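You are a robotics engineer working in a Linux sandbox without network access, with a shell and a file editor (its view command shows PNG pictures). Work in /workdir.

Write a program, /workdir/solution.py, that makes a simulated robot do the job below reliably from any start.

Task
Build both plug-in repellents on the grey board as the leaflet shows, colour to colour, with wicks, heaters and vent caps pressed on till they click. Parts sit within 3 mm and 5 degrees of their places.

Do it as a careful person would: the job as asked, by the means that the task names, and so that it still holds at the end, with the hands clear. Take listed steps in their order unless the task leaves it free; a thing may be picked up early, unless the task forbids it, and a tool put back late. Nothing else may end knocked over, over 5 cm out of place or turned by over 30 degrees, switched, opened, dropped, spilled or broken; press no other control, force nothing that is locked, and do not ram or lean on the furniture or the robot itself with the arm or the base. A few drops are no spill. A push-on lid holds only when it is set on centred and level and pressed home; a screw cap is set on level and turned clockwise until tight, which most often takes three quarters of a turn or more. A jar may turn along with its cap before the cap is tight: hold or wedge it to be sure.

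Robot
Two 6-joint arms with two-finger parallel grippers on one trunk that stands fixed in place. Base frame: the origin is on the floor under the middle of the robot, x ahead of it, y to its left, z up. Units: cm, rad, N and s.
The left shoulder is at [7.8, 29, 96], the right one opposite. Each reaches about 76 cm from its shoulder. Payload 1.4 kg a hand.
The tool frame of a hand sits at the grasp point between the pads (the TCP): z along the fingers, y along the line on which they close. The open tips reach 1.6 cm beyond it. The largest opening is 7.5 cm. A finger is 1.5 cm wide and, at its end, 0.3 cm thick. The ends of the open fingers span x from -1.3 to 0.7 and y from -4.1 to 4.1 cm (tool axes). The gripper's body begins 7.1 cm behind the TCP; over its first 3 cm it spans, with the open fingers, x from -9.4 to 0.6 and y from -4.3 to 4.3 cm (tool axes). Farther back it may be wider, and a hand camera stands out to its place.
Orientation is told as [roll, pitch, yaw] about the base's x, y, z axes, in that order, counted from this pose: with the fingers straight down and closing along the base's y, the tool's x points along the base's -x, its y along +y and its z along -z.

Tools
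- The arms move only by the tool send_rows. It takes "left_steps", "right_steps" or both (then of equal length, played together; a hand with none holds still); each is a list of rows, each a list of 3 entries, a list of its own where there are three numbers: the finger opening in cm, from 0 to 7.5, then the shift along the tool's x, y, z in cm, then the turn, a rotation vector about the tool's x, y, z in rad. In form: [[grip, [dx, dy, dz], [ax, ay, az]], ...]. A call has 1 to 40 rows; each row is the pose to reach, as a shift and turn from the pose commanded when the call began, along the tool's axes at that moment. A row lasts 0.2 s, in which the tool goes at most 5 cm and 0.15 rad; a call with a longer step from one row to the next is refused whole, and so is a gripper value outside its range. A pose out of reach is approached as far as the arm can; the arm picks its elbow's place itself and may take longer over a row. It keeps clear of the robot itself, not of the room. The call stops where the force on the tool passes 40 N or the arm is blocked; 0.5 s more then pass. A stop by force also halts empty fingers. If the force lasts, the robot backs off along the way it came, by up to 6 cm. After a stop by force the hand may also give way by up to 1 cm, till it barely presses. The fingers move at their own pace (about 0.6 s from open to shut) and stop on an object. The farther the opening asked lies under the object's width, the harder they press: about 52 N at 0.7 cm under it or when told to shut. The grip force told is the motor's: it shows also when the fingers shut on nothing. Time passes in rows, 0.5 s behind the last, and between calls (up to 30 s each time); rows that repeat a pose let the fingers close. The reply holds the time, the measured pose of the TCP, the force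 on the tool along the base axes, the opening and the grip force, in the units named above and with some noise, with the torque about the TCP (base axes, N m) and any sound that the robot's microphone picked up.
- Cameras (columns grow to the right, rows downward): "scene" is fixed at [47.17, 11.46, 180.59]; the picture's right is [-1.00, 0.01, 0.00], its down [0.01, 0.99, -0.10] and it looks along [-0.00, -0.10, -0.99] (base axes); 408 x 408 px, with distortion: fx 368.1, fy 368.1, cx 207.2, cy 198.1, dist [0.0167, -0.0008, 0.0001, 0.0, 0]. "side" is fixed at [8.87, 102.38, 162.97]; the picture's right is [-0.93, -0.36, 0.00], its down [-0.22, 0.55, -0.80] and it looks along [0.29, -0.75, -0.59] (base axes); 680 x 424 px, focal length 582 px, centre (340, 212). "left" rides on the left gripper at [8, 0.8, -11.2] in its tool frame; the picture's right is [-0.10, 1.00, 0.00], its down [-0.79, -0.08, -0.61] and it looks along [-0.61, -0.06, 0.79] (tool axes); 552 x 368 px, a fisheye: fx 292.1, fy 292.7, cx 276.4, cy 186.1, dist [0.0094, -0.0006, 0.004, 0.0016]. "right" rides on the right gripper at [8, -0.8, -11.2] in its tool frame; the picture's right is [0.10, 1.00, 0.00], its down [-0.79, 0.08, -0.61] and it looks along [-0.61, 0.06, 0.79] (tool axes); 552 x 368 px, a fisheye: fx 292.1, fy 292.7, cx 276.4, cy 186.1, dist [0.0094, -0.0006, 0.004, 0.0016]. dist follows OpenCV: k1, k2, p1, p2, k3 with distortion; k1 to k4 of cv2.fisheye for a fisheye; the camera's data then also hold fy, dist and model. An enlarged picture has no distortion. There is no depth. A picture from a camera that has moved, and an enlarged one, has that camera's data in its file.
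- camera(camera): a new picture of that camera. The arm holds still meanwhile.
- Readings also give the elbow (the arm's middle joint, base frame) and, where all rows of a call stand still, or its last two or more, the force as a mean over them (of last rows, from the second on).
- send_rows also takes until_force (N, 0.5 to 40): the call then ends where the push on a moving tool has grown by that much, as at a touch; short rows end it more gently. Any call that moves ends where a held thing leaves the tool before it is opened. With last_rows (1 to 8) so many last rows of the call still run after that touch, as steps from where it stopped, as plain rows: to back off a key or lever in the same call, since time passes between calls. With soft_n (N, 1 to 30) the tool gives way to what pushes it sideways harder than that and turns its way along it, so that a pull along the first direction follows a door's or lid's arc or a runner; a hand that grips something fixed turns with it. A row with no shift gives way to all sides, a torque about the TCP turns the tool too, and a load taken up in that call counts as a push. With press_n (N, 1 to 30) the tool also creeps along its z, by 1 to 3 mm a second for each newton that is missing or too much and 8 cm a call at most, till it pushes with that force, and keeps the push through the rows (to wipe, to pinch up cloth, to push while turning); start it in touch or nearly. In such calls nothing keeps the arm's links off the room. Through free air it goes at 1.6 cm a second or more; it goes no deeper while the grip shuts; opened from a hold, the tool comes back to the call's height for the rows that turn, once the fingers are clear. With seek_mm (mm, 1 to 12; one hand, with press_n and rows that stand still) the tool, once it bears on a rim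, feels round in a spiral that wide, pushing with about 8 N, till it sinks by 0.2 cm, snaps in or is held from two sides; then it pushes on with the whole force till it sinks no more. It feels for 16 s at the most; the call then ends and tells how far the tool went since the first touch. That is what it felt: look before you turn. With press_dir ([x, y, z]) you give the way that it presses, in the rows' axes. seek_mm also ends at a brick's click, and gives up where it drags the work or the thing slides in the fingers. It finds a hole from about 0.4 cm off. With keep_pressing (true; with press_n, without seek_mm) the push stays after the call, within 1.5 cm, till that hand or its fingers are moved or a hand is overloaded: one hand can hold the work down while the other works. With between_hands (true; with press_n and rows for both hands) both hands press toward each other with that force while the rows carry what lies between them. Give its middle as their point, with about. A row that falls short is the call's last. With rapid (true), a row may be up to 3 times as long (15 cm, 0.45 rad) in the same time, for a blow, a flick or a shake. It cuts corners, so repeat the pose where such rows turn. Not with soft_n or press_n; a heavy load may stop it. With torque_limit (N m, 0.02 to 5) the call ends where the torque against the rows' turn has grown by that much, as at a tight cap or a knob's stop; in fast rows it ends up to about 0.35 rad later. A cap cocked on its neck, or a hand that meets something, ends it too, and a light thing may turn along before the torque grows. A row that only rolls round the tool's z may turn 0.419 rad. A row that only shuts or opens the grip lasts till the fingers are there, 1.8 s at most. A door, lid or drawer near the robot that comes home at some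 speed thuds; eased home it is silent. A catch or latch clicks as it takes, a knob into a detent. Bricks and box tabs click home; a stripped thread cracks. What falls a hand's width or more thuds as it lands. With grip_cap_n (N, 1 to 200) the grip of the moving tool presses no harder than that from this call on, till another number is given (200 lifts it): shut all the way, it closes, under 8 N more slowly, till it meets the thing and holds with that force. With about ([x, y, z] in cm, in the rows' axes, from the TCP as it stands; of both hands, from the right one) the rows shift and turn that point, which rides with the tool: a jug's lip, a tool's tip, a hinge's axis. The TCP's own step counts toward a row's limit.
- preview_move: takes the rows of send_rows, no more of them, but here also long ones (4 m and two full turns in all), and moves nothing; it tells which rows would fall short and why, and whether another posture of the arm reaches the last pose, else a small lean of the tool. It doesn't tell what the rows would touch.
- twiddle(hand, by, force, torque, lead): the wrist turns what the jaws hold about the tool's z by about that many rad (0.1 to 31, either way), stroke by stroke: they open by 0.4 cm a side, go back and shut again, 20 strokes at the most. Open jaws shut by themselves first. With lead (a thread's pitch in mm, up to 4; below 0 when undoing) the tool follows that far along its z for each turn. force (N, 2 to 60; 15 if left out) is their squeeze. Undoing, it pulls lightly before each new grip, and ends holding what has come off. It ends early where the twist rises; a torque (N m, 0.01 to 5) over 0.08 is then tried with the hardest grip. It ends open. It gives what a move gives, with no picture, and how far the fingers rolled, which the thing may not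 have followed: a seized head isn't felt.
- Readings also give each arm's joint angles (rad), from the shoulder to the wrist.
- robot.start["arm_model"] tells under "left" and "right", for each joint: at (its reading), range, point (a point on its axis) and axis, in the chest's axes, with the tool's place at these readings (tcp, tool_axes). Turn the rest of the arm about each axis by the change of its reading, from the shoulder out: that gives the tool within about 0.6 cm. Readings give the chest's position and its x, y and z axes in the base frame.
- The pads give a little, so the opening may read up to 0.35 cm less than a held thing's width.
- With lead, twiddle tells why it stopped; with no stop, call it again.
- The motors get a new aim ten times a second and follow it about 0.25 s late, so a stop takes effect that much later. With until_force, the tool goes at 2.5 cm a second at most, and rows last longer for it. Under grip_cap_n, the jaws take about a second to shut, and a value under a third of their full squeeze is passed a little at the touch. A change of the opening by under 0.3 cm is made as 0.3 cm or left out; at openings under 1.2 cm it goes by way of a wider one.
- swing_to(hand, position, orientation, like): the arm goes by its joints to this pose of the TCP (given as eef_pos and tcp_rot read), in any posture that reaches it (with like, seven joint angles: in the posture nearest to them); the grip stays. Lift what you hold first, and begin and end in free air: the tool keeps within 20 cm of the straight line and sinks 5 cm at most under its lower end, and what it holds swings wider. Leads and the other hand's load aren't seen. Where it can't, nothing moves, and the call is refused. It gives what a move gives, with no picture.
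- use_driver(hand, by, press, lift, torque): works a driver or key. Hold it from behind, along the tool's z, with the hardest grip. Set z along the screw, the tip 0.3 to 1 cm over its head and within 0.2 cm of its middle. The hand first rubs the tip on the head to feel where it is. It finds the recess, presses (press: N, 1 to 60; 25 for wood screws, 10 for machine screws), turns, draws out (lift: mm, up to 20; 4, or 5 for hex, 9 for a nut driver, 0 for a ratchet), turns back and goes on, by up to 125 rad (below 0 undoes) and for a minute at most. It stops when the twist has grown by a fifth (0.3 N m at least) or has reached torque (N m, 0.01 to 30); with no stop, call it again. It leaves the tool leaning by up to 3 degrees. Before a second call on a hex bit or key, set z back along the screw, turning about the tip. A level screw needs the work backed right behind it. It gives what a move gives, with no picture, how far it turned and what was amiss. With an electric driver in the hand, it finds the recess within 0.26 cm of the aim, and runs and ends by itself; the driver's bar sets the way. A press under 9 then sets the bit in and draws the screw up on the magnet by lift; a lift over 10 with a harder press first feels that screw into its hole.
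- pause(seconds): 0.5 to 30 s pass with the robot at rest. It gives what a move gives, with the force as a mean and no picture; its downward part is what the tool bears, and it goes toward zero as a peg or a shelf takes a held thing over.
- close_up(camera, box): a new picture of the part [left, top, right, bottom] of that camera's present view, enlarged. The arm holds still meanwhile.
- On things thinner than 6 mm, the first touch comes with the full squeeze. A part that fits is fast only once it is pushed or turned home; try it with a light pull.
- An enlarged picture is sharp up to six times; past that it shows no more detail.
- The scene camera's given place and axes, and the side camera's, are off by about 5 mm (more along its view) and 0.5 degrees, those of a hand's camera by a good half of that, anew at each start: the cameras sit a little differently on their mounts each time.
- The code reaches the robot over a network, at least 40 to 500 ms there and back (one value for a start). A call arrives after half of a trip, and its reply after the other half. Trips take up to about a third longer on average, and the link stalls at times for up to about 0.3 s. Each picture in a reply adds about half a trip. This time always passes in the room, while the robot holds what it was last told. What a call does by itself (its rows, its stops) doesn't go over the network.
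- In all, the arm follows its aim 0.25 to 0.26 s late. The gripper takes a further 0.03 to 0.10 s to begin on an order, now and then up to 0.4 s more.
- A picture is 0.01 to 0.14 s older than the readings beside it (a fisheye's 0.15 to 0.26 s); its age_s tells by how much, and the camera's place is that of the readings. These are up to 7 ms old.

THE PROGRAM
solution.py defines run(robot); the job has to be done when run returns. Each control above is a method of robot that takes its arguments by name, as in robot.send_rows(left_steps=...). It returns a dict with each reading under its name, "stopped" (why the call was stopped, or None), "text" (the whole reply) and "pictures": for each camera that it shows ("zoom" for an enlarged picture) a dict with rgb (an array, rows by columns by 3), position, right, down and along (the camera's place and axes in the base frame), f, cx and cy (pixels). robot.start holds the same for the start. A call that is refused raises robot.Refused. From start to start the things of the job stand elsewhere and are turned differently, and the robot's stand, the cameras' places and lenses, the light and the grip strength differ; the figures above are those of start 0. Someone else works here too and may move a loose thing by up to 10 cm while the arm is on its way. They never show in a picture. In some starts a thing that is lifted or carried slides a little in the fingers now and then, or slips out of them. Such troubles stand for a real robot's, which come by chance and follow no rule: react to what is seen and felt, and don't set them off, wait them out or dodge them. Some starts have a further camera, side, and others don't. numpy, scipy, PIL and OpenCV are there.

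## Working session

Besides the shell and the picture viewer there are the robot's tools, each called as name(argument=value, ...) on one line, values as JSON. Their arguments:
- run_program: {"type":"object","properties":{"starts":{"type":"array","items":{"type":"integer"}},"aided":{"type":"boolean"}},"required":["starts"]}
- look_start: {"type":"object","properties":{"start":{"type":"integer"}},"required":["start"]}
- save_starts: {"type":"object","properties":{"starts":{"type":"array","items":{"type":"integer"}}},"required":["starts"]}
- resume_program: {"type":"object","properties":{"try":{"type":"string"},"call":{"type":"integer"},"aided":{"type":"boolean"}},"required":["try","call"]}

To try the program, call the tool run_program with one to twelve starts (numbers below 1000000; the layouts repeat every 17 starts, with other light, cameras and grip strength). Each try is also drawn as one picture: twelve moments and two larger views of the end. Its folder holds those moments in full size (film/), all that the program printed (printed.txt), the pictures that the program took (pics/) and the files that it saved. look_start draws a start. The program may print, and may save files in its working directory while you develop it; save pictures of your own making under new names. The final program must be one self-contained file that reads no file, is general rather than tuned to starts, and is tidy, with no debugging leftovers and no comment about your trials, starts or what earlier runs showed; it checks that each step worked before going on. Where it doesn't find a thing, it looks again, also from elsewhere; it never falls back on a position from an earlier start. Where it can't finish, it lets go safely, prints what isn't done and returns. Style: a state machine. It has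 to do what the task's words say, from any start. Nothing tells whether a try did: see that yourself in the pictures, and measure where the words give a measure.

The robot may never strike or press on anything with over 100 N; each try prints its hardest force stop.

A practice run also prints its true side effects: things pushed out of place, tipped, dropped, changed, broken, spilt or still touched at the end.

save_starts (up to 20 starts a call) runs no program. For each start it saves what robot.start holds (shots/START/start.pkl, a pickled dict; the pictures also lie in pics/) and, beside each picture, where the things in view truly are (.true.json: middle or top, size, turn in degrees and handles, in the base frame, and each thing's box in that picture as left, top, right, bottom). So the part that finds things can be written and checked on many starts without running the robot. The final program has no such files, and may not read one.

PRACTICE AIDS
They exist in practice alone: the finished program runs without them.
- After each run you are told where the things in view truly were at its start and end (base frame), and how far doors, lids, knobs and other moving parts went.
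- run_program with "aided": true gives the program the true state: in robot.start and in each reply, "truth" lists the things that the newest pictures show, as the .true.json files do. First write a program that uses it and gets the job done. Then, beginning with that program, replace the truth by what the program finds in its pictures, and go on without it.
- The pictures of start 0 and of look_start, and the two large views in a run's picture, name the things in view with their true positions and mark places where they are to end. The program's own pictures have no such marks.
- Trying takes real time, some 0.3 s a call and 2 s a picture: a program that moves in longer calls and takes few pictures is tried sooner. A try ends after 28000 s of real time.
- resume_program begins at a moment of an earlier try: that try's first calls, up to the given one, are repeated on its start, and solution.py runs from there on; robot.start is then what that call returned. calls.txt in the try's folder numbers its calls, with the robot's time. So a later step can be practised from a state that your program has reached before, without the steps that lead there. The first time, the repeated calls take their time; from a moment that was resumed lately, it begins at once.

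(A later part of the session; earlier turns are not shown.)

```bash
cd /workdir && cat src/f_plan.py
```

```text
# ---------------------------------------------------------------- planning grips and ways

HOVER, REGRASP_COST, LEAST_MARGIN, MOST_SHOVE, PARTS = 5.5, 4.0, 0.05, 3.2, np.linspace(0, 1, 6)
Move = collections.namedtuple("Move", "cost arm grip start goal seated awkwardness")
Drag = collections.namedtuple("Drag", "cost arm moved tool shift")


def clearances(things, points, margins):
    """The distance of each point from the table and the things, in multiples of its margin."""
    flat, margins = points.reshape(-1, 3), np.broadcast_to(margins, points.shape[:-1]).ravel()
    distance = flat[:, 2] - TABLE_Z
    for thing in things:
        corners = thing.points
        near = np.flatnonzero(flat[:, 2] < corners[:, 2].max() + 3 * margins)
        beyond = np.abs(flat[near, :2] - (corners.max(0) + corners.min(0))[:2] / 2) - np.ptp(corners, axis=0)[:2] / 2
        near = near[beyond.max(1) < 3 * margins[near] + 0.5]
        distance[near] = np.minimum(distance[near], thing.distance(flat[near]))
    return (distance / margins).reshape(points.shape[:-1])


def hand_room(things, arm, tools, gap, slack=0.0):
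    """Room (1 is just enough) about the finger ends, and about the rest of the hand and arm, at each tool pose."""
    cloud = hand_cloud(round(gap, 1), OUTWARD[arm.hand])
    size = np.linalg.norm(cloud * [1, 0, 1], axis=1)
    room = clearances(things, placed(tools, cloud), 0.06 + 0.07 * size + slack)
    links = clearances(things, arm_points(arm.hand, arm.joints(tools)[0]), 5.0 + slack)
    return room[..., size < 3.5].min(-1), np.minimum(room[..., size >= 3.5].min(-1), links.min(-1) ** 3)


def backed(tools, distance):
    """Tool poses drawn back from a grip: upwards, but in the plane of the pads."""
    across = tools[..., :3, 1]
    return shifted(tools, distance * unit(Z - across * across[..., 2:]))


def is_steep(tools):
    return (tools[..., 2, 2] < -0.4) & (np.abs(tools[..., 2, 1]) < 0.72)


def posture_costs(arm, tools, rise, least=LEAST_MARGIN):
    """How awkward each tool pose is for the arm, there and rise above it; infinite where it can't be had.

    Poses like those in which something went wrong count as awkward."""
    q, margin = arm.joints(tools)
    margin = np.minimum(margin, arm.joints(shifted(tools, Z * rise))[1])
    cost = 0.012 / np.maximum(margin, 0.03) ** 2 + 100 * np.maximum(0.03 - margin, 0) + q[..., 4:] ** 2 @ [0.5, 0.1]
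    cost += 6 * tools[..., 2, 1] ** 2 + 2 * (1 + tools[..., 2, 2]) ** 2
    for mishap in arm.mishaps:
        cost += 2 * np.exp(-(((tools - mishap) / [0.45, 0.45, 0.45, 8]) ** 2).sum((-1, -2)))
    outer = (placed(tools, np.array([HAND_CAMERA, (-10, 0, -6.4)]))[..., 2] - [1.0, 0.0]).min(-1)
    return np.where((margin > least) & (outer > TABLE_Z + 0.8), cost, np.inf)


def room_costs(things, arm, tools, gap, rise, least=0.5):
    """How cramped each tool pose is, and the way up from it. With less than enough room it is a last resort."""
    way = np.stack([backed(tools, part * rise) for part in (0, 0.25, 0.6, 1)], -3)
    ends, rest = (room.min(-1) for room in hand_room(things, arm, way, gap))
    room = np.minimum(ends, rest)
    cost = 0.7 * np.exp(1 - ends) + 2 * np.exp(1.5 * (1 - rest)) + (room < 1) * (6 + 20 * (1 - room))
    return np.where(room >= least, cost, np.inf)


def is_usable(things, arm, tool, gap):
    """Whether a planned tool pose will still do, now that the hand's camera has seen the place."""
    return np.isfinite(posture_costs(arm, tool, 2.0, 0.004) + room_costs(things, arm, tool, gap, 2.0, 0.25))


def rate_grips(things, arms, kind, frame, grips, rise, checked=True):
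    """For a thing at frame: the cost of each grip for each arm, and the spin of the thing that has this cost."""
    level = -math.atan2(frame[2, 0], frame[2, 1]) + np.pi / 2 if abs(frame[2, 2]) < 0.7 else 0.0
    frames = np.array([frame @ spin(Z * (level + angle))
                       for angle in (np.radians(np.arange(0, 360, 10)) if kind.turned else [0.0])])
    tools = frames[:, None] @ np.array([row.tool for row in grips])
    gaps, steep = np.array([row.gap for row in grips]), is_steep(tools)
    costs = np.full((len(arms), *steep.shape), np.inf)
    for arm, cost in zip(arms, costs):
        cost[steep] = posture_costs(arm, tools[steep], rise)
        for gap in np.unique(gaps) if checked else ():
            chosen = np.isfinite(cost) & (gaps == gap)
            if chosen.any():
                cost[chosen] += room_costs(things, arm, tools[chosen], gap, rise)
    return costs.min(1), frames[costs.argmin(1)]


def plan_move(things, arms, part, seat, rests, held=None, direct=True):
    """The first move on the cheapest way of the part to its seat, with up to two stops at rests for a new grip.

    held is (arm, grip) when the part is in a hand already; without direct, the first move ends at a rest."""
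    kind, way = part.kind, SEATS[part.kind.name]
    others = [thing for thing in things if thing is not part]
    grips = kind.grips + ([held[1]] if held else [])
    own = np.array([row.cost for row in grips])
    if held:
        start = np.full((len(arms), len(grips)), np.inf)
        start[arms.index(held[0]), -1] = 0.0
    else:
        start, start_frames = rate_grips(things, arms, kind, part.pose, grips, HOVER)
    if not np.isfinite(start).any():
        return None
    goal, goal_frames = rate_grips(others, arms, kind, shifted(seat, Z * way.lowest), grips, way.clear - way.lowest)
    goal += [0.0 if way.lowest else 0.8 * math.acos(-row.tool[2, 2]) ** 2 for row in grips]
    tables, checked = np.full((1, *goal.shape), np.inf), {}
    if rests and (not direct or (start + own + goal).min() > 2 * REGRASP_COST):
        tables = np.array([rate_grips(others, arms, kind, rest, grips, HOVER, False)[0] + 0.5 + cost for rest, cost in rests])
    for _ in range(60):
        # carry[n]: the cost from each grip on, with n stops at the most; onward[n]: the same from each rest on.
        carry, onward, ends = [own + goal], [], [goal, goal if direct else goal + np.inf]
        for end in ends:
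            onward.append(REGRASP_COST + (tables + carry[-1]).min((1, 2)))
            carry.append(own + np.minimum(end, (tables + onward[-1][:, None, None]).min(0)))
        total = start + carry[-1]
        first = choice = np.unravel_index(total.argmin(), total.shape)
        if not np.isfinite(total[first]):
            return None
        chain = []
        for depth in (1, 0):
            if (own + ends[depth])[choice] <= carry[depth + 1][choice]:
                break
            chain.append((tables[:, choice[0], choice[1]] + onward[depth]).argmin())
            choice = np.unravel_index((tables[chain[-1]] + carry[depth]).argmin(), total.shape)
        if all(index in checked for index in chain):
            frame = checked[chain[0]][first] if chain else shifted(goal_frames[first], -Z * way.lowest)
            return Move(total[first], arms[first[0]], grips[first[1]], None if held else start_frames[first], frame,
                        not chain, start[first])
        for index in set(chain) - set(checked):
            rest, cost = rests[index]
            tables[index], checked[index] = rate_grips(others + [Thing(kind, rest)], arms, kind, rest, grips, HOVER)
            tables[index] += cost
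    return None


def way_through(hand, corners, step=1.0):
    """Tool poses along a way through rows of joint angles, step rows of top speed apart and easing at the ends."""
    knots = np.linspace(0, len(corners) - 1, 30 * len(corners) - 29)
    rows = np.stack([np.interp(knots, np.arange(len(corners)), column) for column in np.transpose(corners)], 1)
    tools = forward(hand, rows)
    shifts = np.linalg.norm(np.diff(tools[:, :3, 3], axis=0), axis=1)
    turns = Rotation.from_matrix(tools[1:, :3, :3] @ tools[:-1, :3, :3].transpose(0, 2, 1)).magnitude()
    length = np.r_[0, np.cumsum(np.max([shifts / 4.2, turns / 0.135, np.abs(np.diff(rows, axis=0)).max(1) / 0.2], 0))]
    count = int(length[-1] / step) + 3
    speed = np.minimum(np.minimum(np.arange(count), np.arange(count)[::-1]) * 0.4 + 0.35, 1)
    marks = np.cumsum(speed) / speed.sum() * length[-1]
    return forward(hand, np.stack([np.interp(marks, length, column) for column in rows.T], 1))


def drawn_back(hand, q, rise, pull):
    """The posture with the wrist higher by rise and nearer by pull, as far as the joints allow."""
    joint = arm_points(hand, q)[2] - BASE[hand]
    reach = math.hypot(*joint[:2]) - SHOULDER
    place = np.array([max(reach - pull, min(reach, 16.0)), joint[2] + rise])
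    shoulder, elbow = bend_to(*place * min(1, max(UPPER + FORE - 1.5, math.hypot(reach, joint[2])) / math.hypot(*place)))
    pitch = np.clip(q[1:4].sum() - shoulder - elbow, min(q[3], LOW[3] + 0.12), max(q[3], HIGH[3] - 0.12))
    return np.array([q[0], shoulder, elbow, pitch, *q[4:]])


def plan_way(things, arm, start, end, gap, load=None):
    """The corners of a clear way between two postures. load holds the points of a held part, in the tool frame."""
    ends, best = arm.as_true(forward(arm.hand, np.array([start, end]))), (-np.inf, None)
    for rise, pull in sorted(itertools.product((0, 3, 6, 10, 15, 22), (0, 5, 12)), key=lambda row: row[0] + 0.7 * row[1]):
        rises = np.maximum(ends[:, 2, 3].min() + rise - ends[:, 2, 3], 0)
        corners = [start, drawn_back(arm.hand, start, rises[0], pull), drawn_back(arm.hand, end, rises[1], pull), end]
        tools = arm.as_true(way_through(arm.hand, corners, 0.4))
        away = np.linalg.norm(tools[:, None, :3, 3] - ends[:, :3, 3], axis=2).min(1)
        slack = np.minimum(0.3 * away, 1.8)[:, None]
        room = np.minimum(*hand_room(things, arm, tools, gap, slack))
        if load is not None:
            room = np.minimum(room, clearances(things, placed(tools, load), 0.3 + slack).min(-1))
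        worth = room.min() / np.clip(min(room[0], room[-1]), 0.3, 1)
        if worth > 0.95:
            return corners
        best = max(best, (worth, corners), key=lambda row: row[0])
    return best[1] if best[0] > 0.4 else None


def lowest_tip(axes):
    """The middle of the lowest edge of the finger ends, in the tool frame."""
    return np.array([TIP_FRONT if axes[2, 0] < 0 else TIP_BACK, -0.28 * np.clip(3 * axes[2, 1], -1, 1), TIP])


def tip_pose(point, axes):
    return pose(point, axes) @ pose(-lowest_tip(axes))


def plan_press(things, arms, part, busy):
    """The arm and tool pose that push most nearly straight down on a part with the finger ends.

    The busy arm is favoured, and so are fingers that close along the lean of a wick."""
    way = SEATS[part.kind.name]
    point, best = apply(part.pose, way.press_point), (np.inf, None, None)
    tools = np.array([tip_pose(point, hand_axes(heading, tilt)) for heading in np.radians(np.arange(0, 360, 10))
                      for tilt in np.radians(np.arange(3, 52, 3))])
    for arm in arms:
        cost = posture_costs(arm, tools, 3.0) + 1000 * (part.kind is WICK) * np.cross(tools[:, :3, 1], part.pose[:3, 2] * [1, 1, 0])[:, 2] ** 2
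        chosen = np.flatnonzero(np.isfinite(cost))
        if len(chosen):
            joint = arm_points(arm.hand, arm.joints(tools[chosen])[0])[:, 2] - point
            cost = cost[chosen] + 12 * np.hypot(joint[:, 0], joint[:, 1]) / joint[:, 2] - (2.0 if arm is busy else 0)
            cost += room_costs(things, arm, shifted(tools[chosen], Z * 0.45), way.press_gap + 0.6, 3.0)
            best = min(best, (cost.min(), arm, tools[chosen[cost.argmin()]]), key=lambda row: row[0])
    return best[1:]


def is_free(things, moved, shift):
    """Whether the moved things can slide by shift without coming nearer than a finger's width to the others."""
    points = np.vstack([thing.points for thing in moved]) + Z
    room = clearances([thing for thing in things if thing not in moved], points + np.outer(PARTS, shift)[:, None], 0.9)
    return room.min() > min(room[0].min() - 0.3, 1)


def grip_cost_after(things, arms, part, moved, shift):
    after = {thing: Thing(thing.kind, shifted(thing.pose, shift)) if thing in moved else thing for thing in things}
    return rate_grips(list(after.values()), arms, part.kind, after[part].pose, part.kind.grips, HOVER)[0].min()


def sliding_cost(things, arm, tool, gap, shift):
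    tools = tool + np.array([pose(part * shift) - np.eye(4) for part in PARTS])
    return (0.3 * posture_costs(arm, tools, 3.0, -0.08) + room_costs(things, arm, tools, gap, 3.0)).max()


def hooks(things, arms, part):
    """The ways to draw a cap that lies flat to where it can be gripped, with a finger's corner in its hole."""
    others = [thing for thing in things if thing is not part]
    arm = min(arms, key=lambda arm: np.linalg.norm(part.middle - BASE[arm.hand]))
    inward = unit((BASE[arm.hand] - part.middle) * [1, 1, 0])
    spot, bearing = part.middle + 0.85 * Z + 0.3 * inward, math.atan2(-inward[1], -inward[0])
    angles = np.radians(list(itertools.product(range(-18, 19, 6), range(5, 72, 2), range(-100, 101, 10))))
    tools = np.array([tip_pose(spot, hand_axes(bearing + heading, tilt) @ turn(Z * roll)) for heading, tilt, roll in angles])
    bluntness = 5 * (0.7 - np.abs(tools[:, 2, :2]).min(1))
    costs = bluntness + 0.3 * posture_costs(arm, tools, 3.0, -0.08)
    costs[costs < np.inf] += room_costs(others, arm, tools[costs < np.inf], 0.0, 3.0)
    for angle, length in itertools.product(np.radians(range(-80, 81, 20)), (5, 8, 11, 14)):
        shift = length * turn(Z * angle) @ inward
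        if is_free(things, [part], shift):
            onward = 0.15 * length + angle ** 2 + 2 * grip_cost_after(things, arms, part, [part], shift)
            for index in np.argsort(costs)[:12]:
                cost = onward + bluntness[index] + sliding_cost(others, arm, tools[index], 0.0, shift)
                yield Drag(cost, arm, [part], tools[index], shift)


def shoves(things, arms, part):
    """The ways to slide a block, and what stands on it, a little aside if it keeps the hand from the part."""
    for block in things:
        if block.kind is BLOCK and block.distance(part.points).min() < 9 and not rests_on(part, block):
            moved = [block] + [thing for thing in things if rests_on(thing, block)]
            costs = rate_grips(things, arms, BLOCK, block.pose, BLOCK.grips, HOVER)[0]
            index, choice = np.unravel_index(costs.argmin(), costs.shape)
            arm, tool = arms[index], block.pose @ BLOCK.grips[choice].tool
            others = [thing for thing in things if thing not in moved]
            for angle in np.radians(range(0, 360, 45)):
                shift = block.first_place + MOST_SHOVE * block.pose[:3, :3] @ turn(Z * angle) @ X - block.middle
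                if is_free(things, moved, shift):
                    cost = costs.min() + sliding_cost(others, arm, tool, 7.5, shift)
                    yield Drag(2 + cost + grip_cost_after(things, arms, part, moved, shift), arm, moved, tool, shift)


def plan_drag(things, arms, part, overhang):
    """The best way to bring a part within the hand's reach by sliding it, or what is in the way, on the table."""
    drags = list(shoves(things, arms, part))
    if part.kind.name == "cap" and is_spinless(part.kind, part.pose):
        drags += hooks(things, arms, part)
    drags = [drag for drag in drags if drag.cost < np.inf
             and overhang(drag.moved[0].middle + drag.shift) < max(overhang(drag.moved[0].middle), 0) + 1]
    return min(drags, key=lambda drag: drag.cost, default=None)
```

```bash
cd /workdir && cat src/g_arm.py src/h_room.py
```

```text
# ---------------------------------------------------------------- the cameras and the arms

GRIP_FORCE = 30
BACKDROP = Shape().block(CORNERS * [400, 400, 1] + [-200, -200, 30], "unknown")


class Trouble(Exception):
    """A step did not work out; the job looks at the table anew."""


def tucked(heading):
    return np.array([heading, -0.38, 1.66, 1.35, 0.0, 0.0])


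def square_box(pixels, lens, least):
    """The smallest square about the pixels that lies in the camera's picture."""
    size = np.array(np.shape(lens["rgb"])[1::-1])
    low, high = np.clip(pixels.min(0), 0, size), np.clip(pixels.max(0), 0, size)
    side = min(max(*(high - low), least), *size)
    corner = np.clip((low + high - side) / 2, 0, size - side)
    return [int(value) for value in (*corner, *(corner + side))]


def around(point, radius):
    return point + radius * np.r_[np.eye(3), -np.eye(3)]


class FixedCamera:
    def __init__(self, robot, name):
        self.robot, self.name, self.lens = robot, name, robot.start["pictures"][name]

    def overview(self):
        picture = dict(self.robot.camera(camera=self.name)["pictures"][self.name])
        if np.any(picture.get("dist", 0)):
            matrix = np.array([[picture["f"], 0, picture["cx"]], [0, picture["f"], picture["cy"]], [0, 0, 1.0]])
            picture["rgb"] = cv2.undistort(np.ascontiguousarray(picture["rgb"]), matrix, np.array(picture["dist"], float))
        return View(picture)

    def look(self, points):
        """An enlarged picture that takes in these points."""
        box = square_box(View(self.lens).project(points), self.lens, 60)
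        return View(self.robot.close_up(camera=self.name, box=box)["pictures"]["zoom"])


class Arm(Limb):
    """Each call asks for the step from the pose as read to the wanted one, which takes out the joints' sag."""

    def __init__(self, robot, hand):
        super().__init__(hand)
        self.robot, self.lens = robot, robot.start["pictures"][hand]
        self.reply, self.read = robot.start, tool_pose(robot.start, hand)
        self.given_mount = self.mount = inv(self.read) @ View(self.lens).camera
        self.gap, self.mount_share, self.parked, self.clicked = 7.5, 0.65, False, False
        self.part = self.grip = None

    @property
    def tool(self):
        return self.as_true(self.read)

    @property
    def opening(self):
        return self.reply[self.hand + "_finger_gap"]

    @property
    def force(self):
        return np.array(self.reply.get(self.hand + "_mean force", self.reply[self.hand + "_wrist_force"]))

    @property
    def fingers(self):
        return fingers_shape(round(self.opening, 2)), self.tool

    def believe(self, tool):
        self.learn(self.read, tool)
        self.take_along()

    def take_along(self):
        if self.part:
            self.part.pose = self.tool @ inv(self.grip.tool)

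    # ------------------------------------------------------------ moving

    def step(self, steps, **options):
        """One call through steps in the tool's frame. Gives why it stopped early, if it did."""
        rows = [[float(self.gap), step[:3, 3].tolist(), turn_of(step).tolist()] for step in steps]
        before, self.reply = self.opening, self.robot.send_rows(**{self.hand + "_steps": rows}, **options)
        self.read = tool_pose(self.reply, self.hand)
        self.take_along()
        heard = str(self.reply.get("heard"))
        self.clicked = (self.clicked or "snap" in heard or "click" in heard) and "pop" not in heard
        if self.part and self.opening < before - 0.4:
            raise Trouble(f"the {self.part.kind.name} slipped in the fingers")
        return self.reply["stopped"]

    def send(self, tools, **options):
        return self.step(inv(self.read) @ self.as_read(tools), **options)

    def line(self, *stops, pace=1.5, **options):
        """Straight moves from pose to pose, at pace cm a row."""
        tools = [self.tool]
        for end in stops:
            start = tools[-1]
            count = int(max(distance_between(start, end) / pace, angle_between(start, end) / 0.07)) + 1
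            tools += [between(start, end, (row + 1) / count) for row in range(count)]
        return self.send(tools[1:41], **options)

    def settle(self, tool, tolerance, tries=3):
        """Moves till the readings agree with the pose."""
        for _ in range(tries):
            if distance_between(tool, self.tool) < tolerance and angle_between(tool, self.tool) < 0.015:
                break
            self.line(tool)

    def follow(self, corners):
        reads = way_through(self.hand, corners)
        for first in range(0, len(reads) - 1, 39):
            if self.step(inv(self.read) @ reads[first:first + 40]):
                raise Trouble(f"the {self.hand} arm was stopped on its way: {self.reply['stopped']}")
        if distance_between(self.read, reads[-1]) > 4 or angle_between(self.read, reads[-1]) > 0.2:
            raise Trouble(f"the {self.hand} arm fell short")

    def way(self, things, start, end):
        load = apply(inv(self.grip.tool), self.part.kind.cloud) if self.part else None
        corners = plan_way([thing for thing in things if thing is not self.part], self, start, end,
                           max(self.gap, self.opening), load)
        if corners is None:
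            raise Trouble(f"the {self.hand} arm has no clear way")
        return corners

    def travel(self, things, tool):
        """Goes to a pose by a clear way. From the parking place it swings round tucked in, over what isn't surveyed."""
        here, end = self.joints(self.tool)[0], self.joints(tool)[0]
        corners = [here, *self.way(things, tucked(end[0]), end)] if self.parked else self.way(things, here, end)
        self.parked = False
        self.follow(corners)

    def park(self, things):
        """Tucks the arm in and swings it out to the side, clear of the table and of the cameras' view."""
        if not self.parked:
            here = self.joints(self.tool)[0]
            self.follow(self.way(things, here, tucked(here[0])) + [tucked(OUTWARD[self.hand] * np.pi / 2)])
            self.parked = True

    def swing(self, heading):
        """Turns the tucked arm, high over everything, with the fingers wide open."""
        self.gap, self.parked = 7.5, False
        self.follow([self.joints(self.tool)[0], tucked(heading)])

    def touch(self, force, tools):
        """Goes through the poses while creeping down to bear on something with this force."""
        return self.send(tools, press_n=force, press_dir=(-self.read[2, :3]).tolist())

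    def push(self, point, forces):
        """Pushes straight down with a point of the tool, harder and harder till something clicks, and eases off."""
        total = np.eye(4)
        for force in forces:
            if self.clicked:
                break
            step = yielding(self.hand, self.read, apply(self.read, point), self.force - Z * force)
            if self.step([between(np.eye(4), step, part) for part in (0.25, 0.5, 0.75, 1, 1, 1)]):
                return
            note("push", force, self.force, self.tool[:3, 3], self.clicked)  # DEV
            total = total @ step
        if forces:
            self.step([between(np.eye(4), inv(total), part) for part in (0.25, 0.5, 0.75, 1)])

    # ------------------------------------------------------------ gripping

    def set_gap(self, gap, **options):
        self.gap = gap
        self.send([self.tool], **options)

    def grasp(self, part, grip):
        self.set_gap(0.0, grip_cap_n=GRIP_FORCE)
        note("gripped", self.opening, self.reply[self.hand + "_grip_force"], (inv(part.pose @ grip.tool) @ self.tool)[:3, 3])  # DEV
        part.handled = True
        if not -0.5 < self.opening - grip.width < 0.3:
            self.let_go(grip.gap)
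            raise Trouble(f"the fingers missed the {part.kind.name}")
        self.part, self.grip = part, grip

    def let_go(self, gap):
        self.part = None
        for _ in range(3):
            self.set_gap(gap)
            if self.opening > gap - 0.6:
                return
        raise Trouble(f"the {self.hand} hand does not open")

    # ------------------------------------------------------------ seeing

    def zoom(self, pixels, least):
        picture = self.robot.close_up(camera=self.hand, box=square_box(pixels, self.lens, least))["pictures"]["zoom"]
        self.read = View(picture).camera @ inv(self.given_mount)
        self.take_along()
        return View(picture, self.tool @ self.mount)

    def overview(self):
        return self.zoom(np.array([[self.lens["cx"], self.lens["cy"]]]), np.inf)

    def look(self, points):
        """An enlarged picture of the hand's camera that takes in these points."""
        local = apply(inv(self.tool @ self.mount), points)
        angle = np.arctan2(np.hypot(local[:, 0], local[:, 1]), local[:, 2])
        return self.zoom(unit(local[:, :2]) * angle[:, None] * self.lens["f"] + [self.lens["cx"], self.lens["cy"]], 100)

    def calibrate(self):
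        """Finds where the camera truly sits, from the open fingers in its picture."""
        ends = [(x, y * (self.opening / 2 + 1.5), z) for y in (-1, 1) for x, z in ((1, 3), (-2, -2))]
        view = self.look(apply(self.tool, ends))
        (shape, tool), axes, behind = self.fingers, view.camera[:3, :3], [(BACKDROP, view.camera)]
        starts = [slide(view, shape, shifted(tool, farther * axes[:, 2]), behind, 0.8, 0.08)[1]
                  for farther in (0, 0.6, -0.6, 1.2, -1.2)]
        share, seen = best_of(refine(view, shape, start, behind, tool, springs((0.3, 0.3, 0.7), 0.005, axes),
                                     (0.3, 0.2, 0.12, 0.08, 0.05)) for start in starts)
        if share > self.mount_share:
            self.mount, self.mount_share = inv(seen) @ view.camera, share
        note("mount", round(share, 2), (self.mount - self.given_mount)[:3, 3])  # DEV


# ---------------------------------------------------------------- what stands where

LEAST_SCORE = {"board": 0.45, "leaflet": 0.45, "block": 0.5, "heater": 0.45, "cap": 0.5, "bottle": 0.42, "wick": 0.6}
STOCK = [(BOARD, 1), (LEAFLET, 1), (BLOCK, 2), *[(kind, 1) for kind in (*HEATER.values(), *CAP.values())],
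         (BOTTLE, 2), (WICK, 2)]


def both_ways(kind, frame):
    """The pose, and for a turned part that lies on its side also the pose end for end."""
    return [frame] + ([turned_about(frame, kind.middle, np.pi)] if kind.turned and abs(frame[2, 2]) < 0.5 else [])


class Room:
    """The model of the table and what is on it."""

    def __init__(self, robot):
        self.things, self.spots, self.mounted = [Thing(ROBOT, np.eye(4))], np.zeros((0, 2)), {}
        self.cameras = [FixedCamera(robot, name) for name in ("scene", "side") if name in robot.start["pictures"]]

    def all(self, kind):
        return [thing for thing in self.things if thing.kind is kind]

    def without(self, *left_out):
        return [thing for thing in self.things if thing not in left_out]

    @property
    def board(self):
        return self.all(BOARD)[0]

    def mount(self, part, frame):
        """Notes that a part sits on the board, and so goes wherever that goes."""
        part.pose, self.mounted[part] = frame, inv(self.board.pose) @ frame

    def loose(self, *left_out):
        return [thing for thing in self.without(*left_out, *self.mounted) if thing.kind not in (ROBOT, LEAFLET, WALL)]

    def missing(self):
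        return [kind for kind, count in STOCK if len(self.all(kind)) < count]

    def confirm(self, camera, paints, kind, frame, known):
        """Looks closely at a likely pose. Gives the true pose, or None if no such thing is there."""
        if kind is not LEAFLET:
            paints = Paints(camera.look(around(apply(frame, kind.middle), kind.radius + 3.5)), paints.table)
        score, frame = max((paints.polish(kind, start, 2.5, known) for start in both_ways(kind, frame)), key=lambda row: row[0])
        grain = max(kind.radius / 14, 0.3)
        share, frame = refine(paints.view, kind.shape, frame, [thing.body for thing in known], frame,
                              springs((grain, grain, 0.01), (0.001, 0.001, 0.1)), grain * np.array([1.5, 1, 0.6, 0.4]))
        note("confirm", kind.name, round(score, 2), round(share, 2), apply(frame, kind.middle))  # DEV
        return frame if score > LEAST_SCORE[kind.name] and share > 0.25 else None

    def candidates(self, paints, kind):
        """Lists of (score, pose) for a kind of thing, from its likeliest ways to rest to the less likely ones."""
        if kind.name == "heater":
            yield sorted((paints.polish(kind, block.pose @ spin(Z * angle) @ HEATER_ON_BLOCK, 2, self.things)
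                          for block in self.all(BLOCK) for angle in (0, np.pi)), key=lambda row: -row[0])
        yield paints.search(kind, kind.rests[:1], self.things)
        if kind.rests[1:]:
            yield paints.search(kind, kind.rests[1:], self.things)

    def find(self, camera, paints, kind, count):
        """Searches an overview till count things of the kind are known."""
        for found in self.candidates(paints, kind):
            for score, frame in found[:count + 2]:
                vacant = all(thing.distance(apply(frame, kind.cloud)).min() > -1.2 for thing in self.all(kind))
                if score > 0.8 * LEAST_SCORE[kind.name] and vacant:
                    frame = self.confirm(camera, paints, kind, frame, self.things)
                    self.things += [Thing(kind, frame)] if frame is not None else []
                if len(self.all(kind)) == count:
                    return

    def search(self, camera, paints):
        for kind, count in STOCK:
            if len(self.all(kind)) < count:
                self.find(camera, paints, kind, count)
            if kind is BOARD and self.all(BOARD):
                for part, frame in self.mounted.items():
                    part.pose = self.board.pose @ frame
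        for leaflet in self.all(LEAFLET) if not self.all(WALL) else ():
            heading = spin(Z * paints.table_heading(math.atan2(leaflet.pose[1, 1], leaflet.pose[0, 1])))
            self.things.append(Thing(WALL, pose(leaflet.pose[:3, 3] * [1, 1, 0]) @ heading @ pose(X * WALL_BEHIND_LEAFLET)))

    def check(self, camera, paints, thing):
        """Follows a known thing that may have shifted a little, and forgets it if it is gone."""
        others = self.without(thing, *[other for other in self.loose() if other.handled and rests_on(other, thing)])
        score, frame = paints.polish(thing.kind, thing.pose, 2.5, others)
        moved = np.linalg.norm(apply(frame, thing.kind.cloud) - thing.points, axis=1).max() > 0.7 + 0.05 * thing.kind.radius
        if score < 0.8 * LEAST_SCORE[thing.kind.name]:
            frame = None
        elif moved or thing.handled:
            frame = self.confirm(camera, paints, thing.kind, frame, others)
        else:
            frame = thing.pose
        note("check", thing.kind.name, round(score, 2), "gone" if frame is None else (frame - thing.pose)[:3, 3])  # DEV
        if frame is None:
            self.things.remove(thing)
        else:
            thing.pose, thing.handled = frame, False

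    def survey(self, held):
        """Brings the model up to date from the fixed cameras."""
        for camera in self.cameras:
            paints = Paints(camera.overview())
            if camera is self.cameras[0]:
                for thing in self.loose(*held):
                    self.check(camera, paints, thing)
                spots = grid(*[np.arange(low, high, 2.5) for low, high in WORK_AREA.T]).reshape(-1, 2)
                self.spots = spots[paints.bare(spots, 5.5)]
            self.search(camera, paints)
            if not self.missing():
                break

    def is_disturbed(self):
        """Whether bare table shows where a loose thing should be."""
        places = np.array([thing.middle[:2] for thing in self.loose()])
        return Paints(self.cameras[0].overview()).bare(places, 1.5).any()

    def overhang(self, point):
        """How far a point lies beyond the roomy places of the table."""
        return (ConvexHull(self.spots).equations @ [*point[:2], 1]).max() if len(self.spots) > 10 else 0.0

    def free_spots(self, part):
        """Some places, well apart, to set the part down on: roomy, in easy reach and not far from it."""
        points = on_table(self.spots)
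        room = np.min([thing.distance(points + Z * height) for thing in self.without(part) for height in (0.5, 6.0)], axis=0)
        reach = np.min([np.linalg.norm(self.spots - base[:2], axis=1) for base in BASE.values()], axis=0)
        worth = np.minimum(room, 13) - 0.25 * np.abs(reach - 42) - 0.08 * np.linalg.norm(points - part.middle, axis=1)
        worth -= np.maximum(np.linalg.norm(points - self.board.middle, axis=1) - 36, 0)
        spots = []
        for index in np.argsort(-worth):
            if room[index] > part.kind.radius + 1.5 and all(np.linalg.norm(self.spots[index] - spot) > 6 for spot in spots):
                spots.append(self.spots[index])
        return spots[:10]

    def rests(self, part):
        """Poses, with their costs, in which the part can wait for a new grip. A heater stands best on a block."""
        kind, yaws = part.kind, [spin(Z * angle) for angle in np.radians(np.arange(0, 360, 20))]
        is_heater = kind.name == "heater"
        rests = [(pose((*spot, TABLE_Z)) @ yaw @ rest, 1.0 * is_heater + 0.7 * index) for spot in self.free_spots(part)
                 for index, rest in enumerate(kind.rests[:2]) for yaw in (yaws[:1] if is_spinless(kind, rest) else yaws)]
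        for block, yaw, x, y in itertools.product(self.all(BLOCK) * is_heater, yaws, (-1, 1), (-6.5, -2, 2, 6.5)):
            heater = Thing(kind, block.pose @ pose((x, y, BLOCK_TOP)) @ yaw @ pose(-HEATER_WEIGHT))
            if (block.distance(apply(heater.pose, HEATER_PINS)).min() > 0.7
                    and clearances(self.without(part, block), heater.points, 2.0).min() > 1):
                rests.append((heater.pose, 0.0))
        return rests
```

```bash
cd /workdir && cat src/i_job.py
```

```text
# ---------------------------------------------------------------- the job

STEPS = {"bottle": {colour: BOTTLE for colour in SIDES}, "wick": {colour: WICK for colour in SIDES},
         "heater": HEATER, "cap": CAP}
PRESS_FORCES, MOST_PRESSES, MOST_EFFORT = (19, 29, 36, 38), 5, 22


def fit(view, kind, frame, others, reach, stiffness):
    """Finds a thing within reach (cm) of its expected pose in a close view. Gives the share that fits, and the pose."""
    ray, grain, best = apply(frame, kind.middle) - view.camera[:3, 3], 0.15 + 0.03 * kind.radius, (0.0, frame)
    steps = grain * np.array([2, 1.4, 1, 0.6, 0.3, 0.15])
    for farther, yaw in ((0, 0), (0.07, 0), (-0.07, 0), (0, 0.1), (0, -0.1), (0, 0.22), (0, -0.22))[:7 if reach > 2 else 3]:
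        start = turned_about(shifted(frame, farther * ray), kind.middle, yaw)
        start = slide(view, kind.shape, start, others, reach, grain)[1]
        best = max(best, refine(view, kind.shape, start, others, frame, stiffness, steps), key=lambda row: row[0])
        if best[0] > 0.7:
            break
    for farther in (0.02, -0.02, 0.035, -0.035):
        if 0.35 < best[0] < 0.82:
            start = slide(view, kind.shape, shifted(best[1], farther * ray), others, 0.3, 0.06)[1]
            best = max(best, refine(view, kind.shape, start, others, frame, stiffness, steps[3:]), key=lambda row: row[0])
    keep(view, [(kind.shape, best[1])], others, kind.name)  # DEV
    return best


def aligned(kind, frame, goal):
    """The goal pose; for a turned part, spun about its axis to lie nearest to frame."""
    if not kind.turned:
        return goal
    relative = inv(goal) @ frame
    return goal @ spin(Z * math.atan2(relative[1, 0] - relative[0, 1], relative[0, 0] + relative[1, 1]))


def misfit(part, seat):
    """How far the part strays sideways from over its seat at the most, and how high over it it is."""
    off = inv(aligned(part.kind, part.pose, seat)) @ part.pose
    return np.linalg.norm((apply(off, part.kind.cloud) - part.kind.cloud)[:, :2], axis=1).max(), off[2, 3]


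class Job:
    """The state machine. Each state is a method that gives the next state."""

    def __init__(self, robot):
        self.room, self.arms = Room(robot), [Arm(robot, hand) for hand in HANDS]
        self.failures = Trouble, robot.Refused, np.linalg.LinAlgError
        self.arm = self.part = self.place = self.move = None
        self.built, self.unheard, self.presses, self.effort = {}, [], 0, 0

    def run(self, state):
        while state:
            note("state", state.__name__)  # DEV
            try:
                state = state()
            except self.failures as trouble:
                print("Trouble:", trouble)
                note("TROUBLE", trouble)  # DEV
                self.effort += 2
                state = self.recover if self.effort < MOST_EFFORT + 8 else self.give_up

    @property
    def way(self):
        return SEATS[self.place[0]]

    def seat(self, name, colour):
        """Where a part belongs. A wick goes by its bottle, which has some play in its ring."""
        seat = self.room.board.pose @ pose((SIDES[colour], RING_Y, SEATS[name].height))
        if name == "wick":
            seat[:2, 3] = apply(self.built["bottle", colour].pose, Z * 5)[:2]
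        return seat

    def take_arm(self, arm):
        for other in self.arms:
            if other is not arm:
                other.park(self.room.things)
        self.arm = arm

    # ------------------------------------------------------------ seeing with the hand's camera

    def bodies_near(self, *left_out):
        tool = self.arm.tool[:3, 3]
        return [self.arm.fingers] + [thing.body for thing in self.room.without(*left_out)
                                     if np.linalg.norm(thing.middle - tool) < 32]

    def sight(self, thing, reach):
        """Corrects the arm's place by a thing that it sees. Gives the picture, which also takes in the current part.

        The heaters and caps that are home have no play, so they count as part of the board."""
        arm, kind = self.arm, copy.copy(thing.kind)
        fixed = [part for (name, _), part in self.built.items() if thing is self.room.board and name in ("heater", "cap")]
        for part in fixed:
            kind.shape = kind.shape.joined(part.kind.shape, (inv(thing.pose) @ part.pose)[:3, 3])
        if arm.mount_share < 0.8 and arm.opening > 2.5 and not arm.part:
            arm.calibrate()
        view = arm.look(np.vstack([thing.points, around(thing.middle, kind.radius * 0.6 + reach), self.part.points]))
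        fits = [fit(view, kind, frame, self.bodies_near(thing, *fixed), reach, springs(1.5, 0.06))
                for frame in both_ways(kind, thing.pose)[:2 if reach > 2 else 1]]
        share, seen = max(fits, key=lambda row: row[0])
        offset = apply(seen, kind.middle) - thing.middle
        note("sight", kind.name, [round(row[0], 2) for row in fits], offset, np.degrees(turn_of(seen @ inv(thing.pose))))  # DEV
        if share < 0.45 or share > fits[0][0] + 0.1 or (np.linalg.norm(offset) > 3.6 and not thing.doubted):
            thing.handled = thing.doubted = True
            raise Trouble(f"the {kind.name} is not where it was")
        if thing is not self.room.board:
            thing.pose = turned_about(thing.pose, kind.middle, turn_of(fits[0][1] @ inv(thing.pose))[2])
        arm.believe(thing.pose @ inv(fits[0][1]) @ arm.tool)
        note("  arm", arm.hand, (arm.tool - arm.read)[:3, 3], np.degrees(turn_of(arm.tool @ inv(arm.read))), "q", arm.joints(arm.tool)[0], np.degrees(arm.offsets[3:]))  # DEV
        self.room.all(ROBOT)[0].pose = pose((arm.tool - arm.read)[:3, 3] * [1, 1, 0])
        view.camera = arm.tool @ arm.mount
        return view

    def measure(self, view, starts, stiffness):
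        """The pose of the current part as this picture shows it, or else a closer one; None if neither does."""
        part, best = self.part, (0.45, None)
        for closer in (False, True)[view is None:]:
            view = self.arm.look(around(part.middle, part.kind.radius + 1.0)) if closer else view
            for start in starts:
                share, seen = 0.0, start
                for _ in range(4):
                    before, (share, seen) = seen, fit(view, part.kind, seen, self.bodies_near(part), 1.2, stiffness)
                    if angle_between(before, seen) < 0.04:
                        break
                best = max(best, (share, seen), key=lambda row: row[0])
                note("measure", closer, round(share, 2))  # DEV
                if best[0] > (0.6 if closer else 0.68):
                    return best[1]
        return best[1]

    def sight_held(self, view=None):
        """Finds how the part sits in the fingers, in which it may have slid or swung."""
        arm = self.arm
        starts = [arm.tool @ spin(Y * pitch) @ inv(arm.grip.tool) for pitch in (0, 0.22, -0.22, 0.45, -0.45)]
        seen = self.measure(view, starts, springs((0.4, 0.1, 0.4), (0.02, 0.12, 0.03), arm.tool[:3, :3]))
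        if seen is not None:
            note("held", (apply(seen, self.part.kind.middle) - self.part.middle) @ arm.tool[:3, :3], np.degrees(turn_of(seen @ inv(self.part.pose)) @ arm.tool[:3, :3]))  # DEV
            arm.grip = arm.grip._replace(tool=inv(seen) @ arm.tool)
            arm.take_along()

    def sight_with_bottle(self, bottle):
        """Finds the held wick and the bottle that takes it in one close picture."""
        view = self.arm.look(np.vstack([around(self.part.middle, WICK.radius + 0.8), bottle.points]))
        self.sight_held(view)
        share, seen = fit(view, BOTTLE, bottle.pose, self.bodies_near(bottle), 0.5, springs((0.1, 0.1, 0.01), 0.002))
        note("support", round(share, 2), (seen - bottle.pose)[:3, 3])  # DEV
        if share > 0.45:
            self.room.mount(bottle, seen)

    def sight_seated(self, reach):
        """Gives the height over its seat of the part that was put there, unless it has gone astray."""
        part, seat = self.part, self.seat(*self.place)
        seen = self.measure(self.sight(self.room.board, reach), [part.pose], springs((0.2, 0.2, 0.6), 0.06))
        if seen is not None:
            self.room.mount(part, seen)
        stray, height = misfit(part, seat)
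        note("seated", (inv(seat) @ part.pose)[:3, 3], np.degrees(turn_of(inv(aligned(part.kind, part.pose, seat)) @ part.pose)), round(stray, 2))  # DEV
        if not self.arm.clicked and (seen is None or stray > 0.9 or height > self.way.engaged + 0.2):
            self.unseat()
        return height

    def unseat(self):
        del self.room.mounted[self.part]
        raise Trouble(f"the {self.place[0]} does not sit on its place")

    # ------------------------------------------------------------ states: finding and choosing

    def survey(self):
        self.take_arm(None)
        self.room.survey([arm.part for arm in self.arms])
        return self.look_around if self.room.missing() else self.choose

    def look_around(self):
        """Searches with the hands' cameras for what the fixed ones don't show."""
        for arm, bearing in itertools.product(self.arms, (0.3, -0.3, -0.9)):
            if self.room.missing() and not any(other.part for other in self.arms):
                self.take_arm(arm)
                arm.swing(OUTWARD[arm.hand] * bearing)
                self.room.search(arm, Paints(arm.overview()))
        return self.choose

    def glance(self):
        return self.survey if self.room.is_disturbed() else self.choose

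    def choose(self):
        """Takes the next step of the leaflet, with the part and seat that suit each other best."""
        room, self.effort = self.room, self.effort + 1
        steps = [(name, colour) for name in STEPS for colour in SIDES if (name, colour) not in self.built]
        if not steps or self.effort > MOST_EFFORT or not room.all(BOARD):
            return self.finish
        if self.part in room.mounted and self.place in steps:
            return self.press
        if any(arm.part for arm in self.arms):
            return self.replan
        options = [(plan_move(room.things, self.arms, part, self.seat(*place), room.rests(part)), part, place)
                   for place in steps if place[0] == steps[0][0]
                   for part in room.all(STEPS[place[0]][place[1]]) if part not in room.mounted]
        if not options:
            raise Trouble(f"no {steps[0][0]} is in sight")

        def total(option):
            move, part, place = option
            rest = [other.cost if other else 100 for other, thing, seat in options if thing is not part and seat != place]
            return min(rest, default=0) + (1.01 * move.cost - 0.5 * (move.arm is self.arm) if move else 101)

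        self.move, self.part, self.place = min(options, key=total)
        note("choose", self.place, self.part.middle, [row[0] and round(float(row[0].cost), 1) for row in options], self.move and (self.move.arm.hand, self.move.grip.width, self.move.seated))  # DEV
        self.presses = 0
        return self.fetch if self.move and self.move.awkwardness < 8 else self.make_room

    def replan(self, direct=True):
        """Finds a new way on for the part that is in the hand."""
        arm = next(arm for arm in self.arms if arm.part)
        self.effort += 1
        self.take_arm(arm)
        move = plan_move(self.room.things, self.arms, self.part, self.seat(*self.place), self.room.rests(self.part),
                         (arm, arm.grip), direct and self.effort < MOST_EFFORT)
        self.move = (move or self.move._replace(goal=self.move.start, seated=False))._replace(start=self.move.start)
        return self.carry

    # ------------------------------------------------------------ states: moving a part

    def hover(self, thing, tool, height, gap):
        """Brings the hand over a tool pose, which turns with the thing as that is seen. Gives the pose."""
        arm, on_thing = self.arm, inv(thing.pose) @ tool
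        arm.gap = gap
        arm.travel(self.room.things, backed(tool, height))
        for reach in (3.5, 1.0, 1.0):
            self.sight(thing, reach)
            tool = thing.pose @ on_thing
            above = backed(tool, arm.tool[2, 3] - tool[2, 3])
            if distance_between(above, arm.tool) < 1.0 and angle_between(above, arm.tool) < 0.06:
                break
            arm.line(backed(tool, height - 1))
        return tool

    def reach_down(self, thing, tool):
        arm = self.arm
        arm.line(backed(tool, 3.5), backed(tool, 1.0))
        for _ in range(3):
            stopped = arm.line(tool, pace=0.5, until_force=15)
            if distance_between(tool, arm.tool) < 0.2:
                break
        note("down", stopped, arm.tool[:3, 3] - tool[:3, 3], arm.force)  # DEV
        if distance_between(tool, arm.tool) > 0.6:
            thing.handled = True
            raise Trouble(f"the fingers don't get down to the {thing.kind.name}")

    def make_room(self):
        """Slides a part that is hard to grip, or the block that is in the way, over the table."""
        drag = plan_drag(self.room.things, self.arms, self.part, self.room.overhang)
        if self.move and (drag is None or drag.cost > self.move.awkwardness):
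            return self.fetch
        if drag is None:
            raise Trouble(f"the {self.part.kind.name} is out of reach")
        note("drag", drag.arm.hand, round(drag.cost, 1), drag.moved[0].middle, drag.shift)  # DEV
        self.take_arm(drag.arm)
        (self.hook if drag.moved[0] is self.part else self.shove)(drag)
        for thing in drag.moved:
            thing.pose, thing.handled = shifted(thing.pose, drag.shift), True
        return self.survey

    def hook(self, drag):
        """The finger weaves at first, to drop into the hole."""
        arm, way = self.arm, unit(drag.shift)
        tool = shifted(self.hover(self.part, shifted(drag.tool, 2.5 * Z), 2.5, 2.8), -2.5 * Z - 0.4 * way)
        arm.gap = 0.0
        arm.line(shifted(tool, Z * 2.5), shifted(tool, Z * 1.5), pace=0.6)
        arm.settle(shifted(tool, Z * 0.5), 0.15)
        arm.touch(4, [arm.tool] * 6)
        note("on top", arm.tool[:3, 3] - tool[:3, 3], arm.force)  # DEV
        weave = [0.08 * row * way + 0.6 * math.sin(row * np.pi / 5) * np.cross(Z, way) for row in range(1, 16)]
        arm.touch(4, [shifted(arm.tool, step) for step in (*weave, *np.linspace(weave[-1], drag.shift + 1.5 * way, 20))])
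        note("dragged", arm.tool[:3, 3] - tool[:3, 3], arm.force, arm.reply["stopped"])  # DEV
        arm.line(shifted(arm.tool, Z * 4.0))

    def shove(self, drag):
        arm, block = self.arm, drag.moved[0]
        tool = self.hover(block, drag.tool, HOVER, 7.5)
        self.reach_down(block, tool)
        arm.set_gap(0.0, grip_cap_n=GRIP_FORCE)
        for _ in range(2):
            stopped = arm.line(shifted(tool, drag.shift), pace=0.4, until_force=20)
            note("shoved", arm.tool[:3, 3] - tool[:3, 3], arm.force, arm.opening, stopped)  # DEV
        arm.let_go(7.5)
        arm.line(backed(arm.tool, HOVER))

    def fetch(self):
        part, move, arm = self.part, self.move, self.move.arm
        self.take_arm(arm)
        part.pose = move.start
        tool = self.hover(part, part.pose @ move.grip.tool, HOVER, move.grip.gap)
        if not is_usable(self.room.things, arm, tool, move.grip.gap):
            return self.choose
        self.reach_down(part, tool)
        if move.grip.width < 1.0:
            arm.line(backed(tool, -0.4), pace=0.3)
        arm.grasp(part, move.grip)
        arm.line(shifted(arm.tool, Z * HOVER), pace=1.2)
        return self.carry

    def carry(self):
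        arm, move = self.arm, self.move
        arm.travel(self.room.things, shifted(move.goal, Z * (self.way.clear if move.seated else HOVER)) @ arm.grip.tool)
        return self.insert if move.seated else self.set_down

    def set_down(self):
        arm, part, goal = self.arm, self.part, self.move.goal
        for block in self.room.all(BLOCK):
            if rests_on(Thing(part.kind, goal), block):
                on_block = inv(block.pose) @ goal
                self.sight(block, 3.0)
                goal = block.pose @ on_block
        self.sight_held()
        tool = aligned(part.kind, part.pose, goal) @ arm.grip.tool
        arm.line(shifted(tool, Z * 3.0), shifted(tool, Z * 1.5))
        arm.touch(3, [shifted(tool, Z * (arm.tool - tool)[2, 3])] * 10)
        note("set down", arm.tool[:3, 3] - tool[:3, 3], arm.force)  # DEV
        arm.believe(shifted(arm.tool, Z * np.clip((tool - arm.tool)[2, 3], -1.5, 1.5)))
        arm.let_go(arm.grip.gap)
        part.pose = shifted(goal, (part.pose - goal)[:3, 3] * [1, 1, 0])
        arm.line(backed(arm.tool, HOVER))
        return self.survey if any(thing.doubted and thing.handled for thing in self.room.things) else self.choose

    def line_up(self):
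        """Brings the held part to just over its seat. Gives the tool pose that has it home, if that can be had."""
        arm, part, way = self.arm, self.part, self.way
        for attempt in range(6):
            view = self.sight(self.room.board, 0.8 if attempt else 3.0)
            if part.kind is WICK:
                self.sight_with_bottle(self.built["bottle", self.place[1]])
            else:
                self.sight_held(view)
            seat = self.seat(*self.place)
            stray, height = misfit(part, seat)
            home = aligned(part.kind, part.pose, seat) @ arm.grip.tool
            note("align", (inv(seat) @ part.pose)[:3, 3], round(stray, 2))  # DEV
            if height < way.mouth + 0.7 and stray < 0.22 + 0.04 * attempt:
                return home
            if not is_usable(self.room.without(part), arm, shifted(home, Z * way.lowest), arm.grip.gap):
                return None
            arm.line(shifted(home, Z * max(height, way.mouth + 0.8)), shifted(home, Z * way.mouth), pace=0.8)
        raise Trouble(f"the {part.kind.name} does not line up with its place")

    def insert(self):
        arm, part, way = self.arm, self.part, self.way
        arm.clicked = False
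        for attempt, force in enumerate((8, 12, 16)):
            home = self.line_up()
            if home is None:
                return self.replan
            stopped = arm.line(shifted(home, Z * ((arm.tool - home)[2, 3] - 0.25)), shifted(home, Z * (way.lowest or -0.2)),
                               pace=0.45, until_force=force)
            note("lowered", bool(stopped), arm.tool[:3, 3] - home[:3, 3], arm.force)  # DEV
            if (attempt or part.kind is not WICK) and (arm.tool - home)[2, 3] > way.engaged:
                arm.send([arm.tool] * 4, press_n=8, press_dir=(-arm.read[2, :3]).tolist(), seek_mm=4)
                note("sought", arm.tool[:3, 3] - home[:3, 3], arm.force, arm.reply["stopped"])  # DEV
            if (arm.tool - home)[2, 3] < way.engaged or arm.clicked:
                arm.let_go(arm.grip.gap)
                self.room.mount(part, aligned(part.kind, part.pose, self.seat(*self.place)))
                arm.line(backed(arm.tool, 4.0))
                return self.verify if arm.clicked or part.kind in (BOTTLE, WICK) else self.press
            arm.line(shifted(home, Z * way.mouth))
        raise Trouble(f"the {part.kind.name} does not go in")

    # ------------------------------------------------------------ states: pressing home and checking

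    def straddle(self, tool):
        """Sets the fingers about the wick's rod. A wick that leans has its collar on the bottle's rim: they right it."""
        arm, part = self.arm, self.part
        bore, collar, top = apply(part.pose, np.outer((1.9, 5.3, 6.5), Z)) * [1, 1, 0]
        upright, lean, leans = shifted(tool, bore - collar), top - bore, misfit(part, self.seat(*self.place))[1] > 0.33
        arm.line(*[shifted(upright, lean + Z * height) for height in (2.0, 0.7)], pace=0.8)
        arm.set_gap(self.way.press_gap)
        if leans:
            stops = [shifted(upright, Z * 0.7 + shift) for shift in (-0.4 * unit(lean), 0.3 * unit(lean), 0)]
            arm.line(*stops, pace=0.2)
        return upright

    def press(self):
        part, way = self.part, self.way
        arm, tool = plan_press(self.room.things, self.arms, part, self.arm)
        if arm is None:
            raise Trouble(f"the {part.kind.name} can't be pressed home")
        self.take_arm(arm)
        arm.gap, arm.clicked = 2.8, False
        arm.travel(self.room.things, shifted(tool, Z * 3.8))
        if part.kind is BOTTLE:
            return self.verify
        for reach in (3.0, 0.8):
            self.sight_seated(reach)
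            tool = tip_pose(apply(part.pose, way.press_point), tool[:3, :3])
            if np.linalg.norm((tool - arm.tool)[:2, 3]) < 1.0:
                break
            arm.line(shifted(tool, Z * 2.8))
        self.presses += 1
        home = tip_pose(apply(self.seat(*self.place), way.press_point), tool[:3, :3])
        if part.kind is WICK:
            tool = self.straddle(tool)
        else:
            arm.gap = way.press_gap
            arm.line(shifted(tool, Z * 2.0), shifted(tool, Z * 0.6), pace=0.8)
        arm.touch(6, [shifted(tool, Z * (arm.tool - tool)[2, 3])] * 7)
        note("touch", arm.tool[:3, 3] - home[:3, 3], arm.force)  # DEV
        is_perched = part.kind is WICK and (arm.tool - home)[2, 3] > 0.42 and self.presses < 3
        arm.push(lowest_tip(tool[:3, :3]), () if is_perched else PRESS_FORCES)
        note("eased", arm.tool[:3, 3] - home[:3, 3], arm.force)  # DEV
        arm.gap = 2.8
        arm.line(shifted(arm.tool, Z * 1.0), shifted(arm.tool, Z * 4.0))
        return self.verify

    def verify(self):
        part, seat = self.part, self.seat(*self.place)
        height = self.sight_seated(1.5)
        if part.kind is BOTTLE:
            if height > 0.35:
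                self.unseat()
        elif not self.arm.clicked:
            if self.presses < MOST_PRESSES:
                return self.press
            if height > 0.3:
                self.unseat()
            self.unheard.append(self.place)
        if part.kind is BOTTLE:
            seat[:2, 3] = part.middle[:2]
        self.room.mount(part, seat)
        self.built[self.place], self.effort = part, 0
        return self.glance

    # ------------------------------------------------------------ states: trouble and the end

    def recover(self):
        """Gets the hand clear. What it still holds is put aside; then the table is looked at anew."""
        arm = self.arm
        if arm and not arm.parked:
            arm.mishaps.append(arm.tool)
            if arm.part and arm.opening < 0.25:
                arm.part = None
            arm.line(shifted(arm.tool, Z * 3.5) if arm.part else backed(arm.tool, 3.5))
            if arm.part:
                self.part.doubted = True
                return self.replan(direct=False)
        return self.survey

    def give_up(self):
        """Lowers whatever is still held till it rests, and lets go of it."""
        for arm in self.arms:
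            with contextlib.suppress(*self.failures):
                if arm.part:
                    arm.touch(3, [arm.tool] * 25)
                    arm.let_go(arm.grip.gap)
                    arm.line(backed(arm.tool, HOVER))
        return self.finish

    def finish(self):
        for arm in self.arms:
            with contextlib.suppress(*self.failures):
                arm.park(self.room.things)
        undone = [f"{colour} {name}" for name in STEPS for colour in SIDES if (name, colour) not in self.built]
        print("Not done: " + ", ".join(undone) if undone else "Both repellents are built.")
        for name, colour in self.unheard:
            print(f"The {colour} {name} sits on its place, but was not heard to click.")


def run(robot):
    job = Job(robot)
    job.run(job.survey)
```

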